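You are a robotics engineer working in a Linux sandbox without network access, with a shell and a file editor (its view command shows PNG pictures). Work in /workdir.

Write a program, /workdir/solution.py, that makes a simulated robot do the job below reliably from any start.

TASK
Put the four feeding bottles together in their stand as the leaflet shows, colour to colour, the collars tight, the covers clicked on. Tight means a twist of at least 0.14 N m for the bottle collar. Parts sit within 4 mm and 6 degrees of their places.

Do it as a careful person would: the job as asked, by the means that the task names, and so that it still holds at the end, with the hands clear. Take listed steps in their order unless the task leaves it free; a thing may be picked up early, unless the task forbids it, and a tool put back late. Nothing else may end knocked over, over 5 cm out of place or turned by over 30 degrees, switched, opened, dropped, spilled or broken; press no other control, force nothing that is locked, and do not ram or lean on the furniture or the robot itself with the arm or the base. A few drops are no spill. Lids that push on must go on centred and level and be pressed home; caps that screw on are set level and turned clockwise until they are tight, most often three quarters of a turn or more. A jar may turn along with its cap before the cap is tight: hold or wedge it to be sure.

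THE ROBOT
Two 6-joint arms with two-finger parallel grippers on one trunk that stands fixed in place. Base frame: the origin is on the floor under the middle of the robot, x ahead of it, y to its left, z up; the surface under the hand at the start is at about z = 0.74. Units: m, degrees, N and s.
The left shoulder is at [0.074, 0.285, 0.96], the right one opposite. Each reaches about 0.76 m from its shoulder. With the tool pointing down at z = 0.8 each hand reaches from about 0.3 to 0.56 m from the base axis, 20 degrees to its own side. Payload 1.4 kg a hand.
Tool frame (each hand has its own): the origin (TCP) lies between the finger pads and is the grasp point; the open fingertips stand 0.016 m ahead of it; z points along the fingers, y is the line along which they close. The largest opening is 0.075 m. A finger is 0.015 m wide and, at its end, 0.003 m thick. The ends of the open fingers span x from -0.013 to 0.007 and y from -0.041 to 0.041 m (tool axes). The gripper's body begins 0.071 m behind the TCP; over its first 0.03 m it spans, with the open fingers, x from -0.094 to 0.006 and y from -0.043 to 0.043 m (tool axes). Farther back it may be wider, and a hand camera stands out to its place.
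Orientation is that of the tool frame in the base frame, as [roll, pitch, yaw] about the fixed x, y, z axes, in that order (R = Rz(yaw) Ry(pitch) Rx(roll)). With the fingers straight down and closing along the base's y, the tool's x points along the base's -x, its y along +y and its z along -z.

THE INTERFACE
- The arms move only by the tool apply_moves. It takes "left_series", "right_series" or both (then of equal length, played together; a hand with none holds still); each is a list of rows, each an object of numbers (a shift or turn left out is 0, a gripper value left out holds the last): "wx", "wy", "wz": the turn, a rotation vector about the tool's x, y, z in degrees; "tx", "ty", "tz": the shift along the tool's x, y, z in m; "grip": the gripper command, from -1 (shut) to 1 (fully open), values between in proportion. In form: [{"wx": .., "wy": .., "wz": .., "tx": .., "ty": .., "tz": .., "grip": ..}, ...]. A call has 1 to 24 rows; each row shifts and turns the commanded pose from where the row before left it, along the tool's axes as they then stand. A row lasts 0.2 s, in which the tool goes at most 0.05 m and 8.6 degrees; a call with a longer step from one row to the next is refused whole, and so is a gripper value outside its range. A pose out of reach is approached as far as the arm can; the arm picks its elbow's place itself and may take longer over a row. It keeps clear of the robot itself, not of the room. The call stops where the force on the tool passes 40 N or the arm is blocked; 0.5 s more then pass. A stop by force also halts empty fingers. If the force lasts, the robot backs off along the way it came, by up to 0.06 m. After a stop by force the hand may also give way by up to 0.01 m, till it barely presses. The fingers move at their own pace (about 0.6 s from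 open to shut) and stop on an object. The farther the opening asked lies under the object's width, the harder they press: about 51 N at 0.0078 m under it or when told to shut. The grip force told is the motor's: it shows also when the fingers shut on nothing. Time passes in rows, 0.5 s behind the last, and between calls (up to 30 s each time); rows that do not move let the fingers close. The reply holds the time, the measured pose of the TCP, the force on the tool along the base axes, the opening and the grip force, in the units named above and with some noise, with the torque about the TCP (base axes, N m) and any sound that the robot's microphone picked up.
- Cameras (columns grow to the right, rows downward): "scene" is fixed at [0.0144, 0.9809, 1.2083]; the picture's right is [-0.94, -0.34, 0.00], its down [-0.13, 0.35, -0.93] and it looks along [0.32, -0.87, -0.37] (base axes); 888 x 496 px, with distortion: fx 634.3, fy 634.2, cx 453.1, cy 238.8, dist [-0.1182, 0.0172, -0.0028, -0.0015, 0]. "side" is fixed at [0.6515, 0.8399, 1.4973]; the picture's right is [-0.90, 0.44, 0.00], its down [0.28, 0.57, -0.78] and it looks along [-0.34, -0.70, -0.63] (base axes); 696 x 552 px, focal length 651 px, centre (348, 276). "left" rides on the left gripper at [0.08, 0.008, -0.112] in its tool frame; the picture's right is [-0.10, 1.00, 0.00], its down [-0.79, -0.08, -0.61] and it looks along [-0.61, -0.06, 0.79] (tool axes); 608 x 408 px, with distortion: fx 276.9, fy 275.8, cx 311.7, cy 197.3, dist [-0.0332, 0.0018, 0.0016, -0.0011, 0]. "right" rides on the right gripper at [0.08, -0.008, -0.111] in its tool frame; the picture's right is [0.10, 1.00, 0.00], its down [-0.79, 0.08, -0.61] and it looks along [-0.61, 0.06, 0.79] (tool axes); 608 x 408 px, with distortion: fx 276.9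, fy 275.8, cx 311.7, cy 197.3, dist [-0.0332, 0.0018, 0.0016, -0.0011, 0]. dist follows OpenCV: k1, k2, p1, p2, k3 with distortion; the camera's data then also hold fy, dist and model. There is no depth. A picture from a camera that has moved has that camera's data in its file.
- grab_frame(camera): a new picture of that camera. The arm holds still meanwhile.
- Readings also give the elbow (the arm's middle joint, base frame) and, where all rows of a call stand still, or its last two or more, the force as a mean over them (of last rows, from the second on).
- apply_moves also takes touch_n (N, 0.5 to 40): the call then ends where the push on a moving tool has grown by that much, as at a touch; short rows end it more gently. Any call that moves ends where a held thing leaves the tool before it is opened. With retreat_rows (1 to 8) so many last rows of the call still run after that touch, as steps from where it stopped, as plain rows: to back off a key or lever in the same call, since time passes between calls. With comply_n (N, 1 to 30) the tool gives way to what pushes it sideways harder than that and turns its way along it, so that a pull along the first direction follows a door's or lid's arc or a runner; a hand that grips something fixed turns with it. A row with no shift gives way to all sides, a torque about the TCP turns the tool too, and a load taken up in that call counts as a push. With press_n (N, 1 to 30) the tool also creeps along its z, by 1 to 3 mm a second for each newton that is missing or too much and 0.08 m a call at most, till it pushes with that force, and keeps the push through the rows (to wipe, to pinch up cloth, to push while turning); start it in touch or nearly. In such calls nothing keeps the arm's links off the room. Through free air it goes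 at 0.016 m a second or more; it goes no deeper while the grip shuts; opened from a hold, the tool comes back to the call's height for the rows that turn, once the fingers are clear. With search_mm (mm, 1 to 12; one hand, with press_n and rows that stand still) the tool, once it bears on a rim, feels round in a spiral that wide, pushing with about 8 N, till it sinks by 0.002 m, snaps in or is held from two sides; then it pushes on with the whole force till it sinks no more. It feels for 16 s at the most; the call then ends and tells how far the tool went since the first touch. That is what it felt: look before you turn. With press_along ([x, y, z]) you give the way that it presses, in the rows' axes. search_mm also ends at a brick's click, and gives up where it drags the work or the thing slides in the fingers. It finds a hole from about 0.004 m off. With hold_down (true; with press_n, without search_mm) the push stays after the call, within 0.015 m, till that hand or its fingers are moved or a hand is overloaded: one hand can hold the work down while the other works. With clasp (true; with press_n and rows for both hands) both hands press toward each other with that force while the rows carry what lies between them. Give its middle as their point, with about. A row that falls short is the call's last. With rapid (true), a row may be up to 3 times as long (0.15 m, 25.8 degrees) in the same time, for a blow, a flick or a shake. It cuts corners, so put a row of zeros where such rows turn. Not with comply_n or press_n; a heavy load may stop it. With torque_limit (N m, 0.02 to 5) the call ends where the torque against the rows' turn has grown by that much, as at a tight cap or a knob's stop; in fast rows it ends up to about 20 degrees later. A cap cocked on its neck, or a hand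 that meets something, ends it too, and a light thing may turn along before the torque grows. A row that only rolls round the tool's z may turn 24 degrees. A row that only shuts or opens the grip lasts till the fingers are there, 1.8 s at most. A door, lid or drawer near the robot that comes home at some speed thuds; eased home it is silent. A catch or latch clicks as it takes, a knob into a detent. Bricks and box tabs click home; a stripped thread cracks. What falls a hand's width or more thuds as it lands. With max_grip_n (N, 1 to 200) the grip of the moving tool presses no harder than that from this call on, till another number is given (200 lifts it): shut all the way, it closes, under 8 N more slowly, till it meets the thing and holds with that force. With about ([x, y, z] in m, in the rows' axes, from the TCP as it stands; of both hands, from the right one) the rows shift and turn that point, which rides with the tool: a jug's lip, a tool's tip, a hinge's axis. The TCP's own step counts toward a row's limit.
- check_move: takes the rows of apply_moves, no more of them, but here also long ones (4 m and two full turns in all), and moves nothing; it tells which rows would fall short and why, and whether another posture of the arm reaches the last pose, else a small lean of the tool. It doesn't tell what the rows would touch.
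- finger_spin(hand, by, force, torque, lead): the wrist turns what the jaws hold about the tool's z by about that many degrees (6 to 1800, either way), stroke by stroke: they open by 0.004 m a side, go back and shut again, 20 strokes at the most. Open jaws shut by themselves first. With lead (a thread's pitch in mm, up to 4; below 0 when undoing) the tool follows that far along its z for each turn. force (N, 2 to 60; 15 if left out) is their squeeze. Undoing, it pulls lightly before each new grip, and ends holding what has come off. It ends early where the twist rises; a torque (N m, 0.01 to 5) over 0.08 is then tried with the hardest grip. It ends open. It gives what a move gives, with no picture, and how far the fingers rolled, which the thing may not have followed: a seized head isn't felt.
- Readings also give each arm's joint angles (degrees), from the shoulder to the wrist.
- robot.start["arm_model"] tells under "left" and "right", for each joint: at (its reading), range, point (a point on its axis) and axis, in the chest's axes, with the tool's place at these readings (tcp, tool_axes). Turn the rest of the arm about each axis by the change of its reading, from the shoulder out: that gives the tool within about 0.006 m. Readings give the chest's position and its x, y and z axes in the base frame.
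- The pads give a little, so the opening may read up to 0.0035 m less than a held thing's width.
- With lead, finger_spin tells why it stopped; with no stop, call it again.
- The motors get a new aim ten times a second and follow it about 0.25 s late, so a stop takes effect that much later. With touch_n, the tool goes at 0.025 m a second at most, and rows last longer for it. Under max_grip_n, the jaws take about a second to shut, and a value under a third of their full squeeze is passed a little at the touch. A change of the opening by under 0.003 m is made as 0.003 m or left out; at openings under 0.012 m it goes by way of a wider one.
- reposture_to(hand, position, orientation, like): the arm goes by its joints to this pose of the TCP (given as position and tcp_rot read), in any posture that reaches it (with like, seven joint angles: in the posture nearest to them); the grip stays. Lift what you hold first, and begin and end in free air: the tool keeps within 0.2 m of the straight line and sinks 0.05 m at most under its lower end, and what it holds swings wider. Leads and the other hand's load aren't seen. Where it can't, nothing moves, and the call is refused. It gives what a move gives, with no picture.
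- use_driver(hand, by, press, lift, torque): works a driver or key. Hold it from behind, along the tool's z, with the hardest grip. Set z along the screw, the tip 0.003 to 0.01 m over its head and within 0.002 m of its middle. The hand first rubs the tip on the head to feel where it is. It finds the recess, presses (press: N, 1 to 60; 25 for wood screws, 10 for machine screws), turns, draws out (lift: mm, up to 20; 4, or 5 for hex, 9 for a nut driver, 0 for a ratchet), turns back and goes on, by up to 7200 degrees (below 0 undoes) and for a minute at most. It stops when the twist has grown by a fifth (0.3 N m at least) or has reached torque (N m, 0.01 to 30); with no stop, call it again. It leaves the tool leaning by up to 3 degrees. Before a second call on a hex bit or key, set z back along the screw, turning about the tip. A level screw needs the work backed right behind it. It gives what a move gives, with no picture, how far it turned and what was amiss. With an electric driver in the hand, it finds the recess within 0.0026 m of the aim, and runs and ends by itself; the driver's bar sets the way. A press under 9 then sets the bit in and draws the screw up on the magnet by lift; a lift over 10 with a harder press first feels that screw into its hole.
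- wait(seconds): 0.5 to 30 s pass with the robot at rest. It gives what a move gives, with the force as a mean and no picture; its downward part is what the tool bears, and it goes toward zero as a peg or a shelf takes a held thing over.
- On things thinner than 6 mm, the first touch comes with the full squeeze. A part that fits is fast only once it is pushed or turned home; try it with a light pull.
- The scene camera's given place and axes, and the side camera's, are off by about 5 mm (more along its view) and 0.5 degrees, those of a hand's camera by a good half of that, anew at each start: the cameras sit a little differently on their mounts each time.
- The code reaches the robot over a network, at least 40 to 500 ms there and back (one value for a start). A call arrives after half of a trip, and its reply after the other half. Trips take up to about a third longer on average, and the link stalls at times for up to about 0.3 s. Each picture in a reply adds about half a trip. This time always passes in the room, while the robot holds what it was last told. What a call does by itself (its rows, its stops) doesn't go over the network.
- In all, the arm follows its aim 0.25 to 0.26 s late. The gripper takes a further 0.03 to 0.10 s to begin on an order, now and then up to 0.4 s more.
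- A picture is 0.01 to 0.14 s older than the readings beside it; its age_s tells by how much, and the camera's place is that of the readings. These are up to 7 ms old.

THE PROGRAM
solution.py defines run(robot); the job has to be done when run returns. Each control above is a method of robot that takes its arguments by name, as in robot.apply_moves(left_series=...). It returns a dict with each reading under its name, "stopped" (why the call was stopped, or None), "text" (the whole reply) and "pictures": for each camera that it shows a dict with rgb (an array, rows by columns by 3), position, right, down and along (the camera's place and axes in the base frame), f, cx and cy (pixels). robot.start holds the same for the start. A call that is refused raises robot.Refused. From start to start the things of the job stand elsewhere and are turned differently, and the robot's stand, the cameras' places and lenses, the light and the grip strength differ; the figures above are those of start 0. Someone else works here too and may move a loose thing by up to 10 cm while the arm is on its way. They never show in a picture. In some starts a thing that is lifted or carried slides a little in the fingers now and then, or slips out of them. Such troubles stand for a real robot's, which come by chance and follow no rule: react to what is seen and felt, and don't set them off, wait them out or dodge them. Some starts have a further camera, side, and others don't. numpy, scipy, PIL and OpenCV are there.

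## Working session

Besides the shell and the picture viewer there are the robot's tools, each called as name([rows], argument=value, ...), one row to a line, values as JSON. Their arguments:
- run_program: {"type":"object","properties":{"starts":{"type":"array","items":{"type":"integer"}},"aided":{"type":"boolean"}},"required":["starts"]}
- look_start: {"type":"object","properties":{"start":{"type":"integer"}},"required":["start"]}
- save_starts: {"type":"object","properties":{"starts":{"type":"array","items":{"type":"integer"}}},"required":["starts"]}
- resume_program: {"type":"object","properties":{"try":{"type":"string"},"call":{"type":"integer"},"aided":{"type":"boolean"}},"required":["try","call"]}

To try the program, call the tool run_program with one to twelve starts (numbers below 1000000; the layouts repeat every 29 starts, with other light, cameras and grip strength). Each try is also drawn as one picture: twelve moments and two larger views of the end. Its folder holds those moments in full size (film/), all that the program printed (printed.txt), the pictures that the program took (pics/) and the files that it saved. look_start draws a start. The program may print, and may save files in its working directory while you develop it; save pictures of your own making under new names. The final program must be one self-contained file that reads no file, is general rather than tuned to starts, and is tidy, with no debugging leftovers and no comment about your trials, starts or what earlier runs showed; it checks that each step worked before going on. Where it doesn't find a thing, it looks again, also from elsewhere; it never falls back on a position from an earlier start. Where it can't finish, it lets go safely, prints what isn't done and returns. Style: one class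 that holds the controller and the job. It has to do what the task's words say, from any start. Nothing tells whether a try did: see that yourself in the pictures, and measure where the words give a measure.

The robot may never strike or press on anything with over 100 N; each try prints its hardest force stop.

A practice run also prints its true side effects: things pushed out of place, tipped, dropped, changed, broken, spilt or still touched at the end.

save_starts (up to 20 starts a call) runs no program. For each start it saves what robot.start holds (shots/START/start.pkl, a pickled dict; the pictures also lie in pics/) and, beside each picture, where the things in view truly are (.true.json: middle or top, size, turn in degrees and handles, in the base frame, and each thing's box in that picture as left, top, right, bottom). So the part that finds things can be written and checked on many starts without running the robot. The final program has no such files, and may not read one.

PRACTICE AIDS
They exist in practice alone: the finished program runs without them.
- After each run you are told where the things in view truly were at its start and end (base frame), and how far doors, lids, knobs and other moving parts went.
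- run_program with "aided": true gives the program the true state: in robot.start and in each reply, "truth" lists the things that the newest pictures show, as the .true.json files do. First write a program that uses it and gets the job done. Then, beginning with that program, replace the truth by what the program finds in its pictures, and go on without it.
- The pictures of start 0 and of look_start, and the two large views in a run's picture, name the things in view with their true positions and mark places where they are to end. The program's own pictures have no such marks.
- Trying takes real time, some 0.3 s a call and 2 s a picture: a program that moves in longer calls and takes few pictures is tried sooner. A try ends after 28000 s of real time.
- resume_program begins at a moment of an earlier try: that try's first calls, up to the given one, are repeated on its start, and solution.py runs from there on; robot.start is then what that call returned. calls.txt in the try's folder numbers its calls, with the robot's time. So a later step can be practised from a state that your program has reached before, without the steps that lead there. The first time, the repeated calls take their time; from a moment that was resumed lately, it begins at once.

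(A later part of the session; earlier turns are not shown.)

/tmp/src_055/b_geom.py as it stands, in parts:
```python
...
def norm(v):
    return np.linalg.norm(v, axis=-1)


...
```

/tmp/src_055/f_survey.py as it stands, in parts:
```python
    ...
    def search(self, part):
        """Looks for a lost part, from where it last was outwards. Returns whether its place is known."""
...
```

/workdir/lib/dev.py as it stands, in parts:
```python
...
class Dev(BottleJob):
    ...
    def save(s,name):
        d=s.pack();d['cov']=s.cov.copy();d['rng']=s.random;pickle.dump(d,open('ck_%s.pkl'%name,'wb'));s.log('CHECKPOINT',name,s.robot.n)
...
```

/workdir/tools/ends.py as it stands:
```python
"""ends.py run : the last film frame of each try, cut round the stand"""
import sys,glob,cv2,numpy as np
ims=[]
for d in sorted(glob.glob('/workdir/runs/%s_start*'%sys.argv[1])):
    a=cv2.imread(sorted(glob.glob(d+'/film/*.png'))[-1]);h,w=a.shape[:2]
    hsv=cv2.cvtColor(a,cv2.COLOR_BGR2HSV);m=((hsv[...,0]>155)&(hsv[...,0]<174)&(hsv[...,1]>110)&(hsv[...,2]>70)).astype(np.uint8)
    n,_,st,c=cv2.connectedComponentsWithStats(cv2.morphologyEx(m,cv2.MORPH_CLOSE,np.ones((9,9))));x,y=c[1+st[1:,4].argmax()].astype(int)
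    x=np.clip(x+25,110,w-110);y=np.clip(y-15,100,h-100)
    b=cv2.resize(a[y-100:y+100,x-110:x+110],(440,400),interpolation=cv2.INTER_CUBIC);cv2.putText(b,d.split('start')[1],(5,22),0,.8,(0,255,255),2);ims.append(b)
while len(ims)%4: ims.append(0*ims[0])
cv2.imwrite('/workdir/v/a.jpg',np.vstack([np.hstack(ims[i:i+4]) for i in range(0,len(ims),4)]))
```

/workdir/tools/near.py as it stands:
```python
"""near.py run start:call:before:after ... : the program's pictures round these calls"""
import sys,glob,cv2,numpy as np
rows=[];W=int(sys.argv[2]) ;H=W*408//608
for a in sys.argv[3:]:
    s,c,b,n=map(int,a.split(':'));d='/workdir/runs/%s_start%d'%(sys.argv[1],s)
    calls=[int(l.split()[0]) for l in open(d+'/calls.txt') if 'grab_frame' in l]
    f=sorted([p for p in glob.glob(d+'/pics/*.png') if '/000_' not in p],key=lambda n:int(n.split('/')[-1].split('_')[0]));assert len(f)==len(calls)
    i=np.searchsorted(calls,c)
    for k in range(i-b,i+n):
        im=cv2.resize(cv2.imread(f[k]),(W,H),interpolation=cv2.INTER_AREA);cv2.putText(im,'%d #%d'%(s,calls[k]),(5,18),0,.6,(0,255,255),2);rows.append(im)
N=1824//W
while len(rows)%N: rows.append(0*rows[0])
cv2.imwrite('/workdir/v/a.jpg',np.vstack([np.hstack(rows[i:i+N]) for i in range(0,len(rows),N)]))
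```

run_program(starts=[175,176,177,178,179,180,181,182,184,195])

```text
start 175: the program ran to its end; ended at 1508 s after 1022 calls; force stops 0; side effects: none; picture: runs/056_start175/film.png
truly, at the start (base frame, m): bottle stand middle [0.426, -0.05, 0.758], turned -90.0 degrees; feeding bottle middle [0.639, 0.338, 0.802], turned -96.0 degrees; vent tube middle [0.211, 0.203, 0.75], turned 123.0 degrees; latex teat middle [0.279, -0.457, 0.76], turned 91.0 degrees; feeding bottle middle [0.609, 0.069, 0.802], turned 44.0 degrees; vent tube middle [0.556, -0.009, 0.751], turned 95.0 degrees; latex teat middle [0.315, -0.388, 0.76], turned -75.0 degrees; feeding bottle middle [0.46, 0.459, 0.802], turned 23.0 degrees; vent tube middle [0.551, 0.047, 0.751], turned -105.0 degrees; latex teat middle [0.277, -0.291, 0.76], turned 6.0 degrees; feeding bottle middle [0.48, 0.2, 0.802], turned 110.0 degrees; vent tube middle [0.195, -0.168, 0.751], turned 176.0 degrees; latex teat middle [0.406, -0.595, 0.76], turned -59.0 degrees; bottle collar middle [0.28, -0.205, 0.75], turned 126.0 degrees; teat cover middle [0.618, -0.181, 0.765], turned 101.0 degrees; bottle collar middle [0.464, -0.293, 0.75], turned 1.0 degrees
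truly, at the end (base frame, m): bottle stand middle [0.426, -0.051, 0.758], turned -90.0 degrees; feeding bottle middle [0.43, 0.085, 0.81], turned 77.0 degrees; vent tube middle [0.429, 0.084, 0.831], turned -123.0 degrees; latex teat middle [0.431, -0.096, 0.894], turned 56.0 degrees; feeding bottle middle [0.431, -0.006, 0.81], turned -64.0 degrees; vent tube middle [0.431, -0.096, 0.831], turned -107.0 degrees; latex teat middle [0.431, -0.006, 0.894], turned -133.0 degrees; feeding bottle middle [0.431, -0.096, 0.81], turned -169.0 degrees; vent tube middle [0.431, -0.007, 0.831], turned -105.0 degrees; latex teat middle [0.429, 0.084, 0.894], turned -103.0 degrees; feeding bottle middle [0.43, -0.187, 0.81], turned -43.0 degrees; vent tube middle [0.431, -0.187, 0.831], turned -75.0 degrees; latex teat middle [0.431, -0.187, 0.894], turned -112.0 degrees; bottle collar middle [0.43, 0.085, 0.87], turned -173.0 degrees; teat cover middle [0.43, 0.085, 0.896], turned 123.0 degrees; bottle collar middle [0.431, -0.006, 0.87], turned 102.0 degrees
All four bottles are put together.

start 176: the program ran to its end; ended at 1717 s after 1025 calls; force stops 0; side effects: none; picture: runs/056_start176/film.png
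truly, at the start (base frame, m): bottle stand middle [0.488, 0.067, 0.758], turned -83.0 degrees; feeding bottle middle [0.497, 0.523, 0.802], turned 11.0 degrees; vent tube middle [0.357, 0.058, 0.751], turned 148.0 degrees; latex teat middle [0.385, 0.278, 0.76], turned -90.0 degrees; feeding bottle middle [0.432, 0.349, 0.802], turned 82.0 degrees; vent tube middle [0.357, 0.338, 0.751], turned -147.0 degrees; latex teat middle [0.562, -0.152, 0.76], turned 174.0 degrees; feeding bottle middle [0.61, 0.367, 0.802], turned -27.0 degrees; vent tube middle [0.658, 0.284, 0.751], turned -93.0 degrees; latex teat middle [0.303, -0.374, 0.76], turned -10.0 degrees; feeding bottle middle [0.374, 0.444, 0.802], turned -87.0 degrees; vent tube middle [0.613, 0.006, 0.751], turned 68.0 degrees; latex teat middle [0.742, -0.169, 0.76], turned -61.0 degrees; bottle collar middle [0.387, -0.265, 0.75], turned 88.0 degrees; teat cover middle [0.637, -0.125, 0.765], turned 1.0 degrees; bottle collar middle [0.281, -0.186, 0.75], turned 100.0 degrees
truly, at the end (base frame, m): bottle stand middle [0.487, 0.067, 0.758], turned -83.0 degrees; feeding bottle middle [0.476, 0.202, 0.81], turned 109.0 degrees; vent tube middle [0.506, -0.068, 0.831], turned -34.0 degrees; latex teat middle [0.476, 0.203, 0.894], turned 112.0 degrees; feeding bottle middle [0.487, 0.112, 0.81], turned -151.0 degrees; vent tube middle [0.476, 0.203, 0.831], turned -72.0 degrees; latex teat middle [0.487, 0.112, 0.894], turned 76.0 degrees; feeding bottle middle [0.498, 0.022, 0.81], turned 148.0 degrees; vent tube middle [0.487, 0.112, 0.831], turned 4.0 degrees; latex teat middle [0.507, -0.068, 0.894], turned -153.0 degrees; feeding bottle middle [0.507, -0.067, 0.81], turned 93.0 degrees; vent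 tube middle [0.497, 0.022, 0.831], turned -18.0 degrees; latex teat middle [0.497, 0.022, 0.894], turned -178.0 degrees; bottle collar middle [0.476, 0.202, 0.87], turned 171.0 degrees; teat cover middle [0.476, 0.202, 0.896], turned 31.0 degrees; bottle collar middle [0.487, 0.112, 0.87], turned -165.0 degrees
All four bottles are put together.

start 177: the program ran to its end; ended at 1458 s after 986 calls; force stops 0; side effects: none; picture: runs/056_start177/film.png
truly, at the start (base frame, m): bottle stand middle [0.44, 0.038, 0.758], turned -88.0 degrees; feeding bottle middle [0.325, 0.442, 0.802], turned 176.0 degrees; vent tube middle [0.421, 0.355, 0.751], turned -65.0 degrees; latex teat middle [0.543, 0.109, 0.76], turned 129.0 degrees; feeding bottle middle [0.479, 0.53, 0.802], turned -6.0 degrees; vent tube middle [0.326, 0.187, 0.755], turned -34.0 degrees; latex teat middle [0.555, -0.149, 0.76], turned 66.0 degrees; feeding bottle middle [0.568, 0.184, 0.802], turned 39.0 degrees; vent tube middle [0.267, 0.356, 0.751], turned -49.0 degrees; latex teat middle [0.337, 0.009, 0.76], turned 25.0 degrees; feeding bottle middle [0.566, 0.337, 0.802], turned 174.0 degrees; vent tube middle [0.244, 0.217, 0.755], turned -61.0 degrees; latex teat middle [0.663, -0.147, 0.76], turned 168.0 degrees; bottle collar middle [0.345, -0.258, 0.75], turned -89.0 degrees; teat cover middle [0.476, -0.214, 0.765], turned -95.0 degrees; bottle collar middle [0.346, -0.398, 0.75], turned -3.0 degrees
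truly, at the end (base frame, m): bottle stand middle [0.441, 0.038, 0.758], turned -88.0 degrees; feeding bottle middle [0.441, 0.172, 0.81], turned -59.0 degrees; vent tube middle [0.445, 0.082, 0.831], turned 14.0 degrees; latex teat middle [0.44, 0.173, 0.894], turned 34.0 degrees; feeding bottle middle [0.444, 0.082, 0.81], turned 121.0 degrees; vent tube middle [0.449, -0.097, 0.831], turned 16.0 degrees; latex teat middle [0.449, -0.097, 0.894], turned -40.0 degrees; feeding bottle middle [0.448, -0.007, 0.81], turned -74.0 degrees; vent tube middle [0.44, 0.173, 0.831], turned 19.0 degrees; latex teat middle [0.445, 0.082, 0.894], turned -83.0 degrees; feeding bottle middle [0.449, -0.097, 0.81], turned -8.0 degrees; vent tube middle [0.448, -0.006, 0.831], turned -17.0 degrees; latex teat middle [0.448, -0.006, 0.894], turned 95.0 degrees; bottle collar middle [0.441, 0.172, 0.87], turned 16.0 degrees; teat cover middle [0.441, 0.172, 0.896], turned -95.0 degrees; bottle collar middle [0.444, 0.082, 0.87], turned -175.0 degrees
All four bottles are put together.

start 178: the program ran to its end; ended at 1434 s after 991 calls; force stops 0; side effects: none; picture: runs/056_start178/film.png
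truly, at the start (base frame, m): bottle stand middle [0.475, 0.048, 0.758], turned 85.0 degrees; feeding bottle middle [0.422, 0.34, 0.802], turned 147.0 degrees; vent tube middle [0.314, 0.308, 0.755], turned -169.0 degrees; latex teat middle [0.298, -0.019, 0.76], turned 8.0 degrees; feeding bottle middle [0.638, 0.328, 0.802], turned 178.0 degrees; vent tube middle [0.584, 0.373, 0.751], turned 168.0 degrees; latex teat middle [0.356, -0.018, 0.76], turned 115.0 degrees; feeding bottle middle [0.592, 0.078, 0.802], turned -161.0 degrees; vent tube middle [0.342, 0.44, 0.751], turned 96.0 degrees; latex teat middle [0.634, -0.043, 0.76], turned 110.0 degrees; feeding bottle middle [0.471, 0.465, 0.802], turned 157.0 degrees; vent tube middle [0.602, 0.244, 0.751], turned -141.0 degrees; latex teat middle [0.272, -0.307, 0.76], turned -76.0 degrees; bottle collar middle [0.389, -0.295, 0.75], turned -82.0 degrees; teat cover middle [0.511, -0.197, 0.765], turned -14.0 degrees; bottle collar middle [0.323, -0.128, 0.75], turned 128.0 degrees
truly, at the end (base frame, m): bottle stand middle [0.476, 0.048, 0.758], turned 85.0 degrees; feeding bottle middle [0.46, -0.087, 0.81], turned -36.0 degrees; vent tube middle [0.468, 0.003, 0.831], turned -25.0 degrees; latex teat middle [0.482, 0.184, 0.894], turned -53.0 degrees; feeding bottle middle [0.468, 0.003, 0.81], turned 54.0 degrees; vent tube middle [0.475, 0.094, 0.831], turned 57.0 degrees; latex teat middle [0.474, 0.094, 0.894], turned 77.0 degrees; feeding bottle middle [0.474, 0.093, 0.81], turned 143.0 degrees; vent tube middle [0.482, 0.184, 0.831], turned -86.0 degrees; latex teat middle [0.468, 0.002, 0.894], turned 46.0 degrees; feeding bottle middle [0.483, 0.184, 0.81], turned -53.0 degrees; vent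 tube middle [0.46, -0.087, 0.831], turned -53.0 degrees; latex teat middle [0.461, -0.087, 0.894], turned -163.0 degrees; bottle collar middle [0.46, -0.087, 0.87], turned 4.0 degrees; teat cover middle [0.46, -0.087, 0.896], turned -5.0 degrees; bottle collar middle [0.468, 0.003, 0.87], turned -86.0 degrees
The vent for the pink ring: the left arm has not arrived.
All four bottles are put together.

start 179: the program ran to its end; ended at 1476 s after 998 calls; force stops 0; side effects: none; picture: runs/056_start179/film.png
truly, at the start (base frame, m): bottle stand middle [0.488, -0.082, 0.758], turned -89.0 degrees; feeding bottle middle [0.521, 0.233, 0.802], turned -94.0 degrees; vent tube middle [0.344, 0.439, 0.751], turned -16.0 degrees; latex teat middle [0.397, -0.048, 0.76], turned -60.0 degrees; feeding bottle middle [0.452, 0.322, 0.802], turned -93.0 degrees; vent tube middle [0.232, -0.004, 0.745], turned 94.0 degrees; latex teat middle [0.434, -0.312, 0.76], turned -32.0 degrees; feeding bottle middle [0.56, 0.446, 0.802], turned 127.0 degrees; vent tube middle [0.423, 0.228, 0.751], turned -145.0 degrees; latex teat middle [0.397, -0.174, 0.76], turned 9.0 degrees; feeding bottle middle [0.618, 0.358, 0.802], turned -30.0 degrees; vent tube middle [0.294, 0.041, 0.751], turned 85.0 degrees; latex teat middle [0.296, -0.071, 0.76], turned 5.0 degrees; bottle collar middle [0.513, -0.501, 0.75], turned 14.0 degrees; teat cover middle [0.612, 0.078, 0.765], turned -10.0 degrees; bottle collar middle [0.599, -0.037, 0.75], turned -84.0 degrees
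truly, at the end (base frame, m): bottle stand middle [0.489, -0.082, 0.758], turned -89.0 degrees; feeding bottle middle [0.491, 0.054, 0.81], turned -165.0 degrees; vent tube middle [0.492, 0.054, 0.831], turned 20.0 degrees; latex teat middle [0.491, 0.054, 0.894], turned -79.0 degrees; feeding bottle middle [0.493, -0.037, 0.81], turned -8.0 degrees; vent tube middle [0.495, -0.215, 0.831], turned -138.0 degrees; latex teat middle [0.495, -0.215, 0.894], turned 175.0 degrees; feeding bottle middle [0.493, -0.127, 0.81], turned 32.0 degrees; vent tube middle [0.493, -0.036, 0.831], turned -112.0 degrees; latex teat middle [0.494, -0.128, 0.894], turned -21.0 degrees; feeding bottle middle [0.496, -0.216, 0.81], turned 174.0 degrees; vent tube middle [0.494, -0.128, 0.831], turned 3.0 degrees; latex teat middle [0.493, -0.036, 0.894], turned 116.0 degrees; bottle collar middle [0.491, 0.054, 0.87], turned -157.0 degrees; teat cover middle [0.491, 0.054, 0.896], turned 10.0 degrees; bottle collar middle [0.493, -0.037, 0.87], turned -89.0 degrees
All four bottles are put together.

start 180: the program ran to its end; ended at 2097 s after 1234 calls; force stops 0; side effects: none; picture: runs/056_start180/film.png
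truly, at the start (base frame, m): bottle stand middle [0.591, 0.083, 0.758], turned -91.0 degrees; feeding bottle middle [0.468, 0.106, 0.802], turned 31.0 degrees; vent tube middle [0.37, 0.208, 0.751], turned 135.0 degrees; latex teat middle [0.214, -0.132, 0.76], turned -142.0 degrees; feeding bottle middle [0.354, 0.04, 0.802], turned 73.0 degrees; vent tube middle [0.383, 0.136, 0.751], turned 96.0 degrees; latex teat middle [0.257, -0.392, 0.76], turned -165.0 degrees; feeding bottle middle [0.267, 0.305, 0.802], turned -73.0 degrees; vent tube middle [0.331, -0.142, 0.751], turned 63.0 degrees; latex teat middle [0.348, -0.075, 0.76], turned 74.0 degrees; feeding bottle middle [0.612, 0.369, 0.802], turned -163.0 degrees; vent tube middle [0.483, -0.014, 0.751], turned 2.0 degrees; latex teat middle [0.347, -0.323, 0.76], turned 7.0 degrees; bottle collar middle [0.508, -0.158, 0.75], turned 161.0 degrees; teat cover middle [0.591, -0.314, 0.765], turned -37.0 degrees; bottle collar middle [0.493, -0.552, 0.75], turned -140.0 degrees
truly, at the end (base frame, m): bottle stand middle [0.596, 0.084, 0.758], turned -90.0 degrees; feeding bottle middle [0.601, 0.22, 0.81], turned 110.0 degrees; vent tube middle [0.601, 0.22, 0.831], turned -175.0 degrees; latex teat middle [0.655, 0.078, 0.751], turned 24.0 degrees; feeding bottle middle [0.601, 0.129, 0.81], turned 75.0 degrees; vent tube middle [0.601, 0.129, 0.831], turned 89.0 degrees; latex teat middle [0.601, -0.051, 0.894], turned -146.0 degrees; feeding bottle middle [0.6, 0.039, 0.81], turned 147.0 degrees; vent tube middle [0.601, -0.051, 0.831], turned 4.0 degrees; latex teat middle [0.601, 0.22, 0.894], turned -149.0 degrees; feeding bottle middle [0.6, -0.051, 0.81], turned 51.0 degrees; vent tube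 middle [0.601, 0.04, 0.831], turned 125.0 degrees; latex teat middle [0.601, 0.04, 0.894], turned 123.0 degrees; bottle collar middle [0.601, 0.22, 0.87], turned 108.0 degrees; teat cover middle [0.601, 0.22, 0.896], turned 34.0 degrees; bottle collar middle [0.493, -0.552, 0.75], turned -140.0 degrees
The bottle for the yellow ring: it does not show in the fingers.
The right hand is not free yet: the right hand does not get to its place.
The teat for the green ring: the teat does not sit in its place.
The teat for the blue ring: the teat does not sit in its place.
The teat for the blue ring: it, or the stand, is nowhere to be seen.
The teat for the blue ring: no hand can get it to its place.
The teat for the blue ring: no hand can get it to its place.
The teat for the blue ring: no hand can get it to its place.
The teat for the blue ring: no hand can get it to its place.
Not done: a yellow teat, a blue collar, a blue cover.

start 181: the program ran to its end; ended at 1958 s after 1118 calls; force stops 0; side effects: none; picture: runs/056_start181/film.png
truly, at the start (base frame, m): bottle stand middle [0.476, -0.05, 0.758], turned -90.0 degrees; feeding bottle middle [0.541, 0.265, 0.802], turned 23.0 degrees; vent tube middle [0.278, 0.157, 0.755], turned -125.0 degrees; latex teat middle [0.286, -0.142, 0.76], turned -88.0 degrees; feeding bottle middle [0.543, 0.399, 0.802], turned -97.0 degrees; vent tube middle [0.338, -0.024, 0.754], turned -37.0 degrees; latex teat middle [0.363, -0.435, 0.76], turned 45.0 degrees; feeding bottle middle [0.29, 0.24, 0.802], turned 97.0 degrees; vent tube middle [0.282, 0.302, 0.751], turned 90.0 degrees; latex teat middle [0.283, -0.238, 0.76], turned -115.0 degrees; feeding bottle middle [0.607, 0.066, 0.802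], turned -10.0 degrees; vent tube middle [0.584, -0.167, 0.751], turned 134.0 degrees; latex teat middle [0.245, -0.015, 0.76], turned -22.0 degrees; bottle collar middle [0.394, -0.317, 0.75], turned 171.0 degrees; teat cover middle [0.39, -0.105, 0.765], turned 172.0 degrees; bottle collar middle [0.488, -0.604, 0.75], turned 79.0 degrees
truly, at the end (base frame, m): bottle stand middle [0.477, -0.051, 0.758], turned -90.0 degrees; feeding bottle middle [0.481, 0.085, 0.81], turned 172.0 degrees; vent tube middle [0.482, -0.005, 0.831], turned -76.0 degrees; latex teat middle [0.481, -0.005, 0.894], turned 164.0 degrees; feeding bottle middle [0.481, -0.006, 0.81], turned 55.0 degrees; vent tube middle [0.482, -0.095, 0.831], turned 2.0 degrees; latex teat middle [0.48, -0.187, 0.894], turned -6.0 degrees; feeding bottle middle [0.481, -0.096, 0.81], turned -63.0 degrees; vent tube middle [0.48, 0.086, 0.831], turned -70.0 degrees; latex teat middle [0.481, -0.095, 0.894], turned -125.0 degrees; feeding bottle middle [0.48, -0.187, 0.81], turned -126.0 degrees; vent tube middle [0.48, -0.187, 0.831], turned -105.0 degrees; latex teat middle [0.48, 0.085, 0.894], turned -84.0 degrees; bottle collar middle [0.481, 0.085, 0.87], turned -172.0 degrees; teat cover middle [0.481, 0.085, 0.896], turned 163.0 degrees; bottle collar middle [0.481, -0.006, 0.87], turned -170.0 degrees
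The teat for the green ring: the teat does not sit in its place.
The teat for the pink ring: the teat does not sit in its place.
All four bottles are put together.

start 182: the program ran to its end; ended at 1966 s after 1335 calls; force stops 0; side effects: none; picture: runs/056_start182/film.png
truly, at the start (base frame, m): bottle stand middle [0.516, 0.044, 0.758], turned -91.0 degrees; feeding bottle middle [0.502, 0.504, 0.802], turned 113.0 degrees; vent tube middle [0.411, 0.199, 0.755], turned -26.0 degrees; latex teat middle [0.434, -0.3, 0.76], turned 120.0 degrees; feeding bottle middle [0.415, 0.42, 0.802], turned 43.0 degrees; vent tube middle [0.619, 0.158, 0.751], turned 91.0 degrees; latex teat middle [0.72, -0.053, 0.76], turned -128.0 degrees; feeding bottle middle [0.655, 0.349, 0.802], turned 130.0 degrees; vent tube middle [0.329, 0.146, 0.755], turned -65.0 degrees; latex teat middle [0.412, -0.096, 0.76], turned 46.0 degrees; feeding bottle middle [0.478, 0.309, 0.802], turned -86.0 degrees; vent tube middle [0.628, 0.25, 0.751], turned 20.0 degrees; latex teat middle [0.369, -0.013, 0.76], turned 101.0 degrees; bottle collar middle [0.685, -0.166, 0.75], turned 60.0 degrees; teat cover middle [0.544, -0.387, 0.765], turned -67.0 degrees; bottle collar middle [0.678, 0.034, 0.75], turned -41.0 degrees
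truly, at the end (base frame, m): bottle stand middle [0.526, 0.044, 0.758], turned -89.0 degrees; feeding bottle middle [0.529, 0.179, 0.81], turned -69.0 degrees; vent tube middle [0.532, -0.091, 0.831], turned 13.0 degrees; feeding bottle middle [0.53, 0.089, 0.81], turned 112.0 degrees; vent tube middle [0.532, -0.002, 0.831], turned 148.0 degrees; latex teat middle [0.53, 0.088, 0.894], turned 37.0 degrees; feeding bottle middle [0.531, -0.002, 0.81], turned 119.0 degrees; vent tube middle [0.53, 0.088, 0.831], turned -144.0 degrees; latex teat middle [0.532, -0.002, 0.894], turned 101.0 degrees; feeding bottle middle [0.531, -0.091, 0.81], turned 20.0 degrees; vent tube middle [0.529, 0.178, 0.831], turned -36.0 degrees; latex teat middle [0.529, 0.178, 0.894], turned -24.0 degrees; bottle collar middle [0.529, 0.179, 0.87], turned 104.0 degrees; teat cover middle [0.529, 0.179, 0.896], turned 3.0 degrees; bottle collar middle [0.53, 0.089, 0.87], turned -55.0 degrees; teat cover middle [0.53, 0.089, 0.896], turned -79.0 degrees
The collar for the yellow ring: it has not gone down its thread.
All four bottles are put together.

start 184: the program ran to its end; ended at 1571 s after 945 calls; force stops 0; side effects: none; picture: runs/056_start184/film.png
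truly, at the start (base frame, m): bottle stand middle [0.41, 0.166, 0.758], turned -88.0 degrees; feeding bottle middle [0.354, 0.567, 0.802], turned -111.0 degrees; vent tube middle [0.264, 0.24, 0.755], turned 31.0 degrees; latex teat middle [0.321, -0.302, 0.76], turned 159.0 degrees; feeding bottle middle [0.546, 0.342, 0.802], turned -67.0 degrees; vent tube middle [0.333, 0.11, 0.755], turned -88.0 degrees; latex teat middle [0.315, -0.095, 0.76], turned -25.0 degrees; feeding bottle middle [0.435, 0.423, 0.802], turned -52.0 degrees; vent tube middle [0.342, -0.015, 0.751], turned -103.0 degrees; latex teat middle [0.231, 0.142, 0.76], turned 78.0 degrees; feeding bottle middle [0.482, 0.542, 0.802], turned 66.0 degrees; vent tube middle [0.205, -0.069, 0.751], turned 18.0 degrees; latex teat middle [0.544, -0.306, 0.76], turned 147.0 degrees; bottle collar middle [0.265, -0.193, 0.75], turned 40.0 degrees; teat cover middle [0.567, -0.051, 0.765], turned 160.0 degrees; bottle collar middle [0.515, 0.096, 0.75], turned 90.0 degrees
truly, at the end (base frame, m): bottle stand middle [0.41, 0.166, 0.758], turned -88.0 degrees; feeding bottle middle [0.41, 0.302, 0.81], turned -179.0 degrees; vent tube middle [0.41, 0.303, 0.831], turned -100.0 degrees; latex teat middle [0.416, 0.121, 0.894], turned 120.0 degrees; feeding bottle middle [0.413, 0.212, 0.81], turned 147.0 degrees; vent tube middle [0.414, 0.213, 0.831], turned 19.0 degrees; latex teat middle [0.414, 0.213, 0.894], turned -110.0 degrees; feeding bottle middle [0.417, 0.121, 0.81], turned 128.0 degrees; vent tube middle [0.417, 0.032, 0.831], turned 77.0 degrees; latex teat middle [0.41, 0.303, 0.894], turned -53.0 degrees; feeding bottle middle [0.418, 0.032, 0.81], turned -65.0 degrees; vent tube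 middle [0.416, 0.121, 0.831], turned 80.0 degrees; latex teat middle [0.418, 0.032, 0.894], turned 144.0 degrees; bottle collar middle [0.41, 0.302, 0.87], turned 178.0 degrees; teat cover middle [0.41, 0.302, 0.896], turned 165.0 degrees; bottle collar middle [0.413, 0.212, 0.87], turned -165.0 degrees
All four bottles are put together.

start 195: the program ran to its end; ended at 1803 s after 1061 calls; force stops 0; side effects: none; picture: runs/056_start195/film.png
truly, at the start (base frame, m): bottle stand middle [0.478, 0.128, 0.758], turned -91.0 degrees; feeding bottle middle [0.406, 0.36, 0.802], turned -62.0 degrees; vent tube middle [0.607, 0.291, 0.751], turned -42.0 degrees; latex teat middle [0.312, 0.116, 0.76], turned -142.0 degrees; feeding bottle middle [0.685, 0.477, 0.802], turned 165.0 degrees; vent tube middle [0.317, 0.509, 0.751], turned -115.0 degrees; latex teat middle [0.376, -0.011, 0.76], turned -123.0 degrees; feeding bottle middle [0.594, 0.499, 0.802], turned -9.0 degrees; vent tube middle [0.264, 0.294, 0.753], turned -71.0 degrees; latex teat middle [0.381, 0.112, 0.76], turned -35.0 degrees; feeding bottle middle [0.591, 0.403, 0.802], turned -169.0 degrees; vent tube middle [0.305, 0.206, 0.755], turned 81.0 degrees; latex teat middle [0.7, -0.239, 0.76], turned -101.0 degrees; bottle collar middle [0.301, -0.365, 0.75], turned 71.0 degrees; teat cover middle [0.331, -0.237, 0.765], turned 162.0 degrees; bottle collar middle [0.6, 0.081, 0.75], turned -128.0 degrees
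truly, at the end (base frame, m): bottle stand middle [0.481, 0.128, 0.758], turned -90.0 degrees; feeding bottle middle [0.485, 0.263, 0.81], turned -128.0 degrees; vent tube middle [0.485, 0.175, 0.831], turned -79.0 degrees; latex teat middle [0.484, 0.264, 0.894], turned 74.0 degrees; feeding bottle middle [0.485, 0.174, 0.81], turned 22.0 degrees; vent tube middle [0.485, 0.264, 0.831], turned -62.0 degrees; latex teat middle [0.486, 0.083, 0.894], turned -147.0 degrees; feeding bottle middle [0.486, 0.082, 0.81], turned -99.0 degrees; vent tube middle [0.486, -0.007, 0.831], turned -49.0 degrees; latex teat middle [0.485, 0.175, 0.894], turned -146.0 degrees; feeding bottle middle [0.486, -0.006, 0.81], turned -2.0 degrees; vent tube middle [0.486, 0.083, 0.831], turned -56.0 degrees; latex teat middle [0.487, -0.007, 0.894], turned 142.0 degrees; bottle collar middle [0.485, 0.263, 0.87], turned -95.0 degrees; teat cover middle [0.485, 0.263, 0.896], turned -148.0 degrees; bottle collar middle [0.485, 0.174, 0.87], turned -1.0 degrees
The teat for the green ring: the teat does not sit in its place.
All four bottles are put together.
```

```bash
cd /workdir; grep wait runs/056_start180/calls.txt | awk '{printf "%s ", $1}'; echo; grep wait runs/056_start182/calls.txt | awk '{printf "%s ", $1}'; echo; python3 tools/ends.py 056; cp v/a.jpg v/c.jpg; python3 tools/last.py 056 175 176 177 178 179 181 182 184 195; cat tools/last.py
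```

```text
100 101 109 435 436 497 499 584 586 605 607 608 610 611 612 613 614 
758 760 
"""last.py run start... : the program's last pictures"""
import sys,glob,cv2,numpy as np
rows=[];W=456;H=W*408//608
for s in sys.argv[2:]:
    d='/workdir/runs/%s_start%s'%(sys.argv[1],s)
    f=sorted([p for p in glob.glob(d+'/pics/*.png') if '/000_' not in p],key=lambda n:int(n.split('/')[-1].split('_')[0]))
    r=[]
    for k in (-8,-3,-2,-1):
        im=cv2.resize(cv2.imread(f[k]),(W,H),interpolation=cv2.INTER_AREA);cv2.putText(im,'%s %d'%(s,k),(5,18),0,.6,(0,255,255),2);r.append(im)
    rows.append(np.hstack(r))
cv2.imwrite('/workdir/v/b.jpg',np.vstack(rows))
```

```bash
cd /workdir; python3 tools/near.py 056 304 180:497:12:2 180:584:22:12
```

```text
(no output)
```

View /workdir/v/c.jpg

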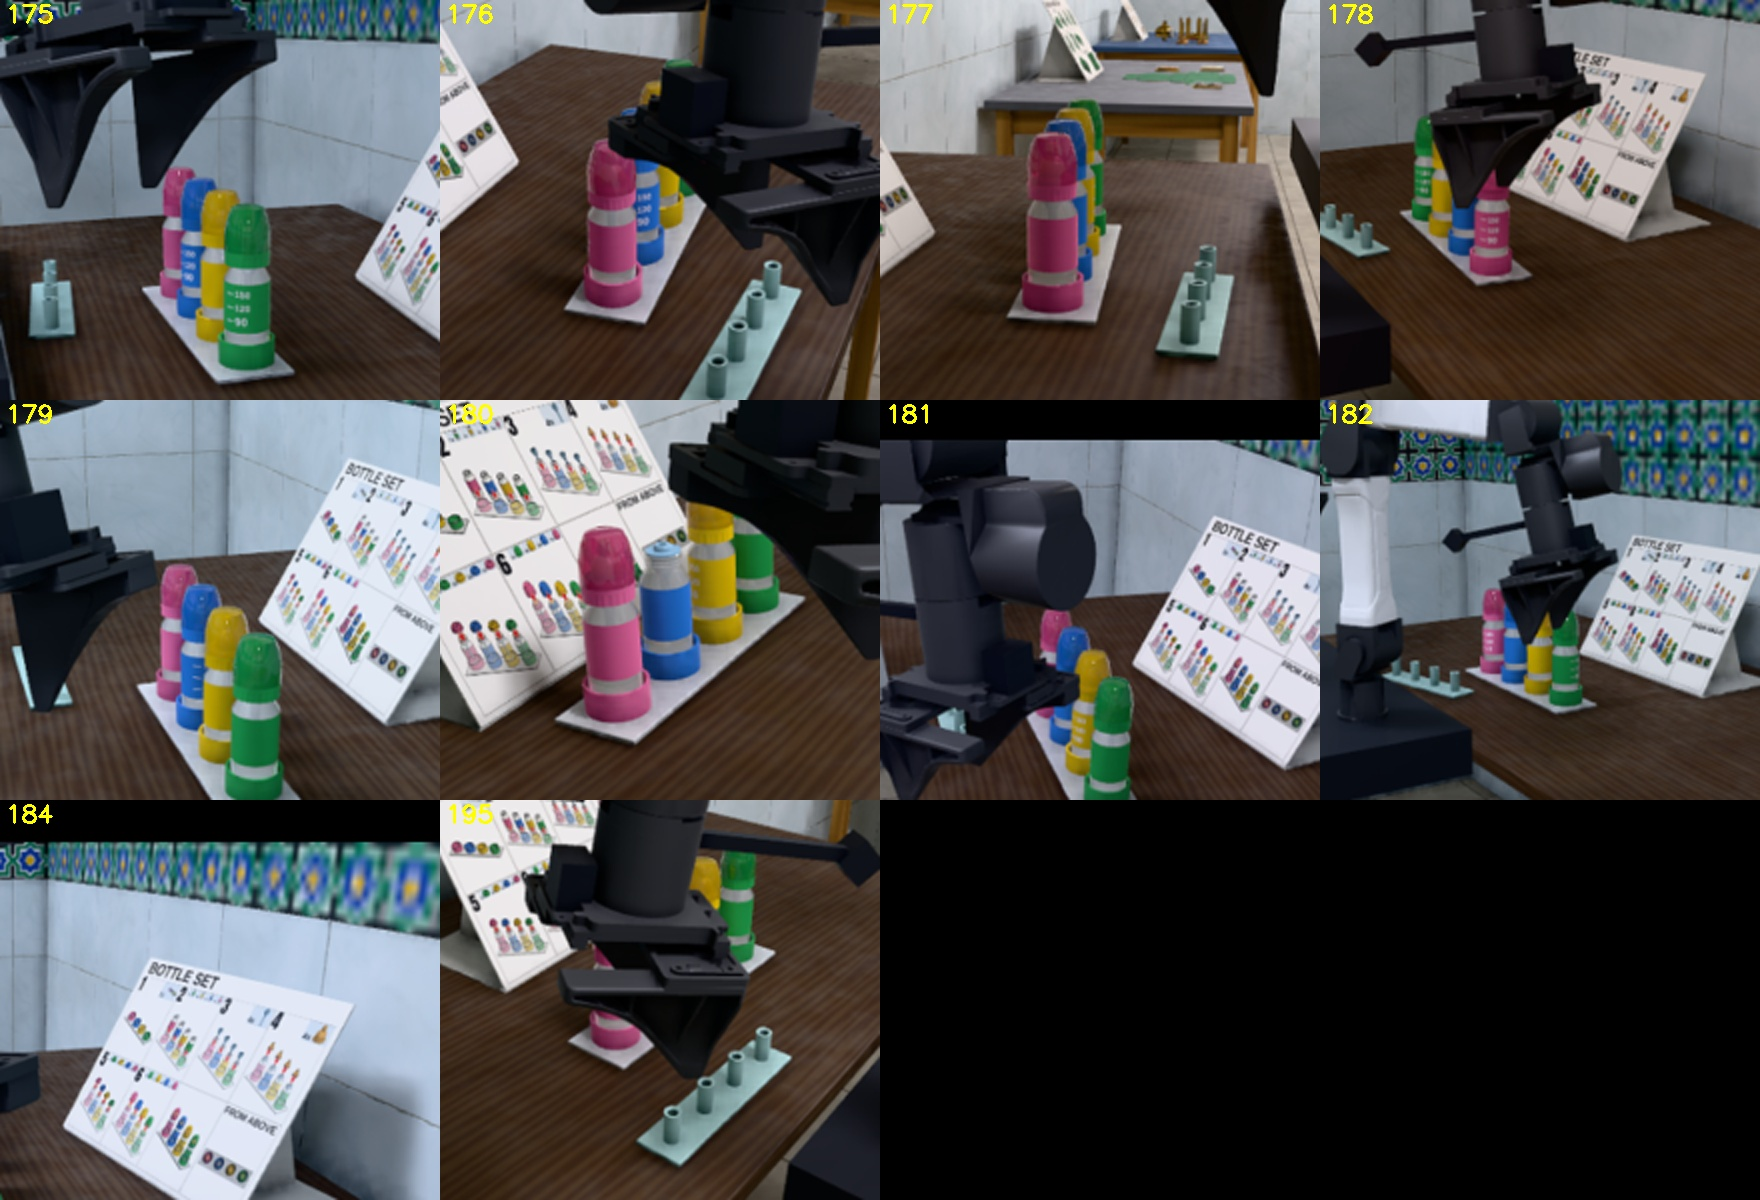

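View /workdir/v/b.jpg

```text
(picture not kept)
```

View /workdir/v/a.jpg

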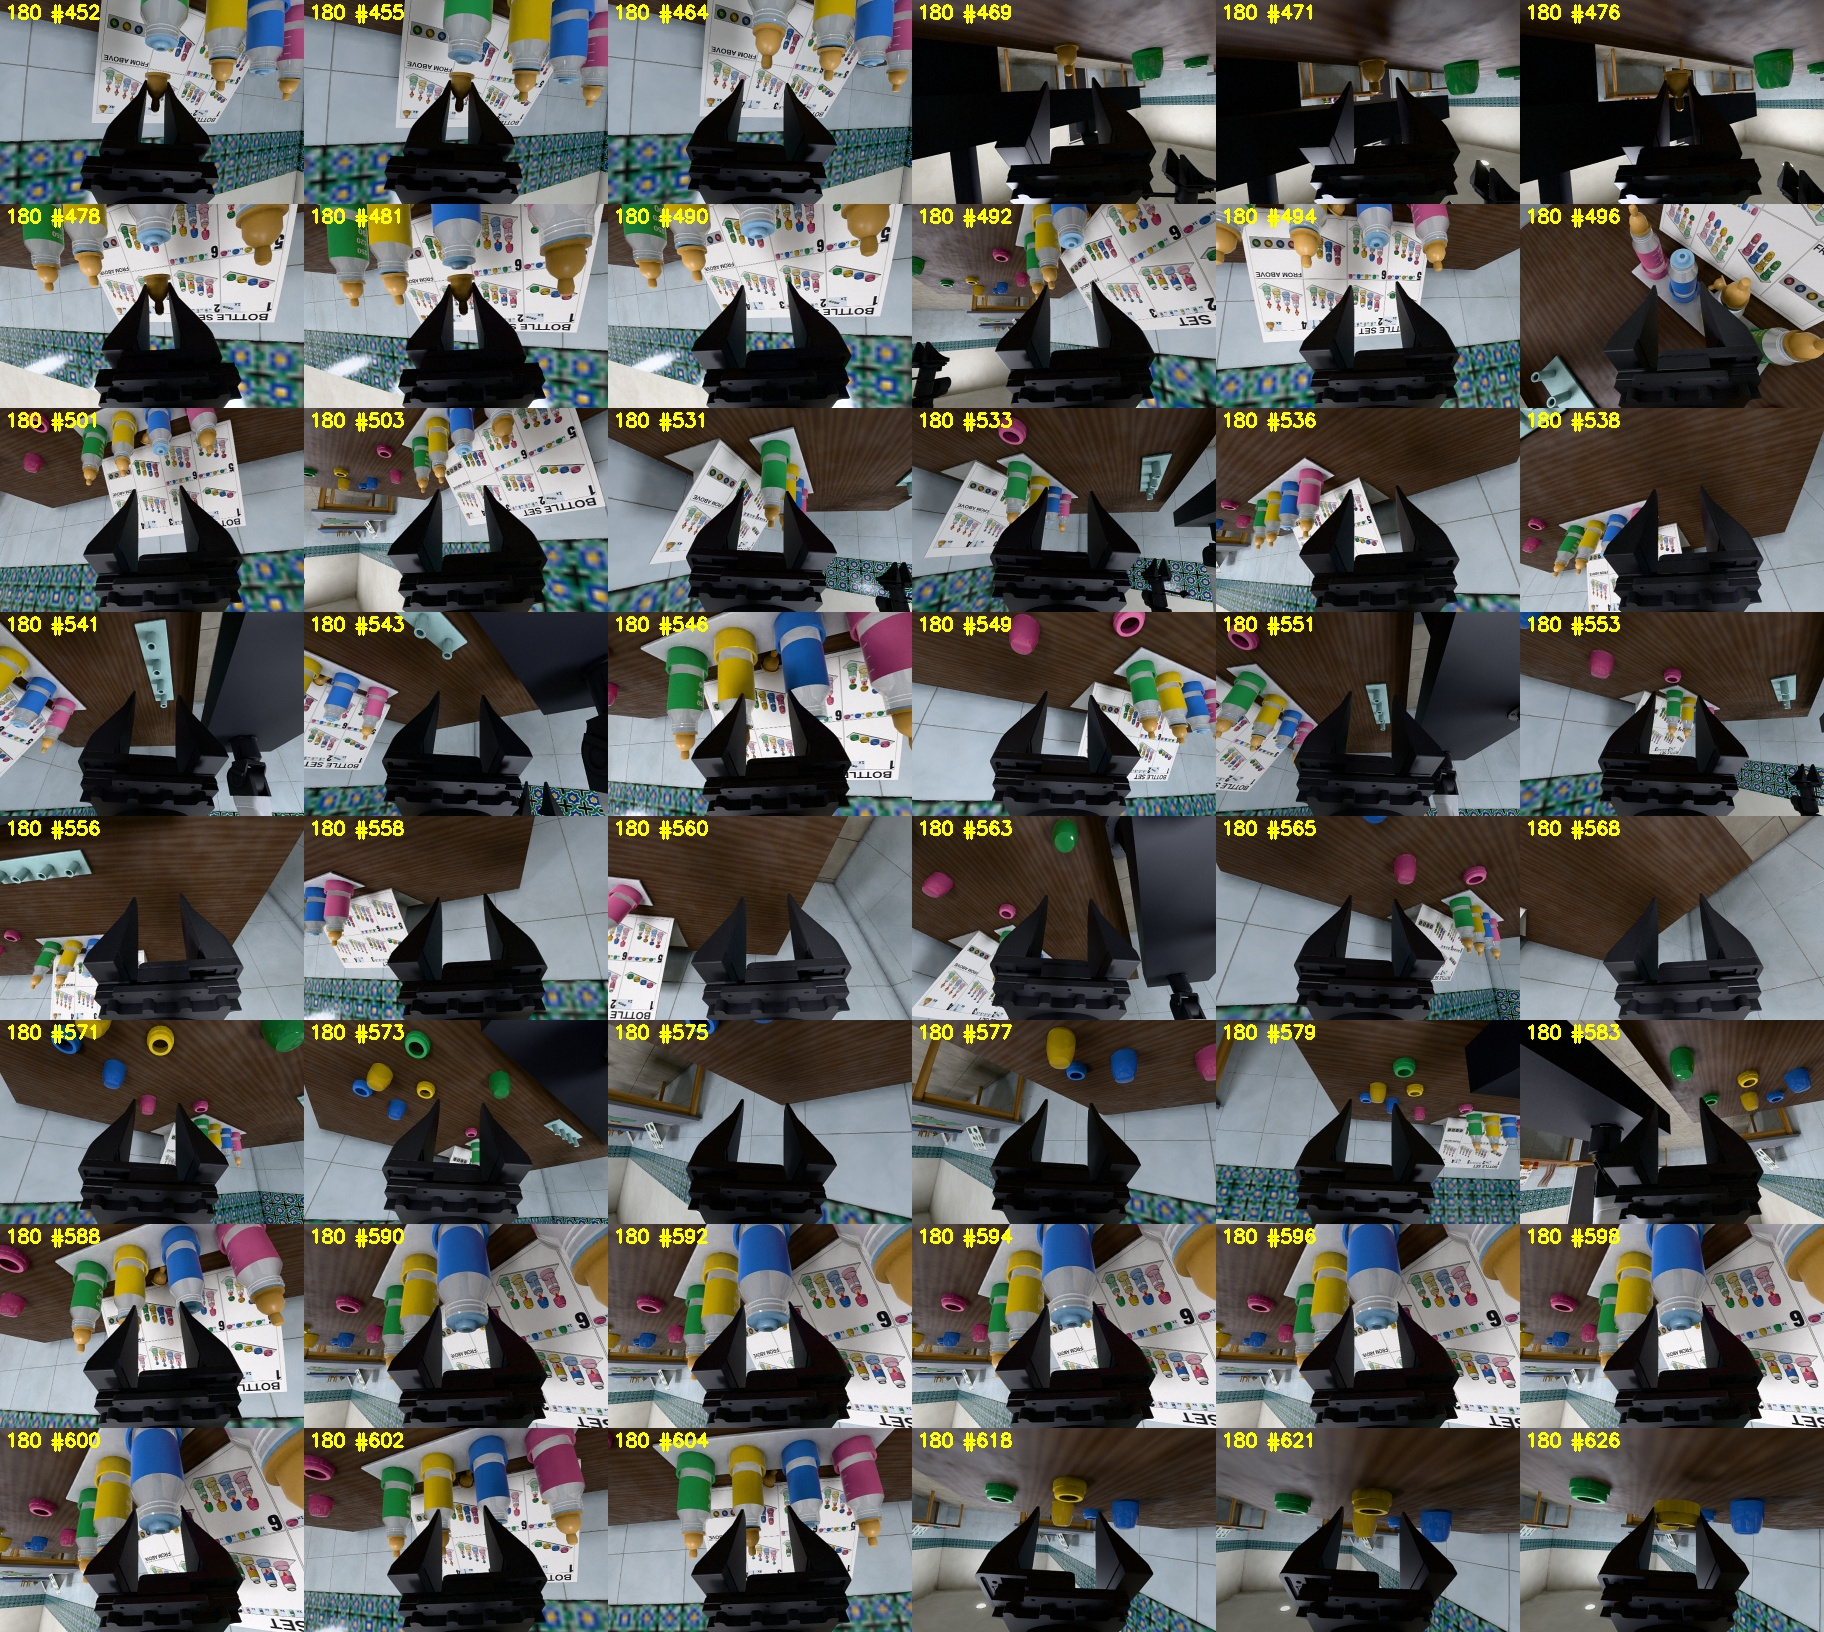

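```bash
cd /workdir; cat > /tmp/bias.py <<'E'
import glob,re,numpy as np
from scipy.spatial.transform import Rotation as Ro
np.set_printoptions(precision=1,suppress=True,linewidth=200)
arr=lambda s:np.array(s.replace(',',' ').split(),float)
R=[]
for f in sorted(glob.glob('runs/0[2-5]*/log.txt')):
    if int(f[5:8])<28: continue
    err=None;rot=None;go=None;down=None
    for l in open(f):
        a=re.findall(r'\[([^\]]*)\]',l)
        if l.startswith('  #') and '_series' in l and len(a)>=4: rot=arr(a[-3])
        if l.startswith(' HOLD teat'): err=arr(a[2]) if 'ERR vent' in l else np.full(3,np.nan);t=re.search(r'TILT (\d+)',l);tt=float(t[1]) if t else np.nan
        if l.startswith(' DOWN teat'): down=float(l.split()[2])
        if l.startswith(' LETGO teat'):
            M=Ro.from_euler('xyz',rot,degrees=True).as_matrix();y=M[:,1]*[1,1,0];y/=np.linalg.norm(y);h=np.cross(y,[0,0,1]);B=np.array([h,y,[0,0,1]])
            go=(B@arr(a[0]),B@arr(a[1]),B@err,np.degrees(np.arctan2(M[:,2]@h,-M[2,2])),down,B,tt)
        if l.startswith(' VERIFY teat') and go is not None:
            if np.linalg.norm(go[0])<20:
                d=go[5]@arr(a[0]);ax=go[5]@arr(a[1]);m=float(re.search(r' m([\d.]+)',l)[1])
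                R.append([*go[0],*go[1][:2],*go[2],go[3],go[4],*d,*ax[:2],m,go[6]])
            go=None
R=np.array(R);bad=(R[:,12]>1.5)|(R[:,15]<.1);np.save('/tmp/bias.npy',R)
print('n',len(R),'bad',bad.sum());print('cols: letgo xyz, axis xy, err xyz, lean, down, verify xyz, axis xy, m, truetilt')
print('good mean',np.nanmean(R[~bad],0));print('good sd  ',np.nanstd(R[~bad],0));print(R[bad])
for lo,hi in((-90,-10),(-10,10),(10,25),(25,40),(40,55),(55,120)):
    s=(R[:,8]>=lo)&(R[:,8]<hi)
    if s.any(): print(lo,hi,s.sum(),bad[s].sum(),np.nanmean(R[s][:,:10],0),np.nanstd(R[s][:,:10],0))
E
python3 /tmp/bias.py 2>&1 | grep -v Warn; sed -n '/def bear/,/def set_gap/p' src/e_move.py | head -70
```

```text
n 192 bad 19
cols: letgo xyz, axis xy, err xyz, lean, down, verify xyz, axis xy, m, truetilt
Traceback (most recent call last):
  File "/tmp/bias.py", line 24, in <module>
    print('good mean',np.nanmean(R[~bad],0));print('good sd  ',np.nanstd(R[~bad],0));print(R[bad])
                      ~~~~~~~~~~^^^^^^^^^^^
TypeError: unsupported operand type(s) for +: 'NoneType' and 'NoneType'
    def bear(self, hand, poses, point, forces, way=-UP, **options):
        """Moves through true poses while a point of the tool pushes that way with these forces."""
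        q = self.solve(hand, np.broadcast_to(poses, (len(forces), 4, 4)))
        return self.play(hand, q, yielding(q, point, np.c_[forces] * way), **options)

    def ease(self, hand):
        """Takes the push off a hand without moving it."""
        self.arms[hand].q, self.arms[hand].lag = self.joints(hand), np.zeros(6)
        self.play(hand, [self.joints(hand)])

    def miss(self, hand, pose, point=PINCH):
        """How far a point of the tool is from where that pose has it, and by what angle the tool is off."""
        tool = self.tool(hand)
        return (pose - tool)[:3] @ np.r_[point, 1], norm(rotation_vector(pose[:3, :3] @ tool[:3, :3].T))

    def settle(self, hand, pose, within=0.001, point=PINCH):
        """Repeats a straight move till the soft joints have got there, and backs off if something holds them up."""
        shifts = []
        for _ in range(7):
            shift, angle = self.miss(hand, pose, point)
            if norm(shift) < within and angle < 0.5 * DEG + 5 * within:
                break
            if norm(shift) * sum(shift @ old > 0.6 * old @ old for old in shifts[-2:]) > 0.009:
                self.glide(hand, shifted(self.tool(hand), -2 * shift))
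                raise RuntimeError(f"the {hand} hand does not get to its place")
            swinging = len(shifts) > 1 and shift @ shifts[-1] < -0.5 * shifts[-1] @ shifts[-1]
            shifts.append(shift)
            self.glide(hand, between(self.tool(hand), pose, 0.5 if swinging else 1))

    def travel(self, hand, q):
        """Goes to these joint angles by a free way."""
        corners, path = self.route(hand, q), []
        for start, goal in zip(corners, corners[1:]):
            fine = np.linspace(start, goal, 200)
            poses = forward(fine)[1]
            steps = np.linalg.inv(poses[:-1]) @ poses[1:]
            rows = np.cumsum(np.maximum(norm(steps[:, :3, 3]) / 0.042,
                                        norm(rotation_vector(steps[:, :3, :3])) / (7.5 * DEG)))
            if rows[-1] > 0.01:
                count = int(rows[-1]) + 1
                path.extend(fine[1:][np.searchsorted(rows, np.arange(1, count + 1) / count * rows[-1] - 1e-9)])
        if path:
            self.go(hand, path)

    def set_gap(self, hand, gap, force=200):
```

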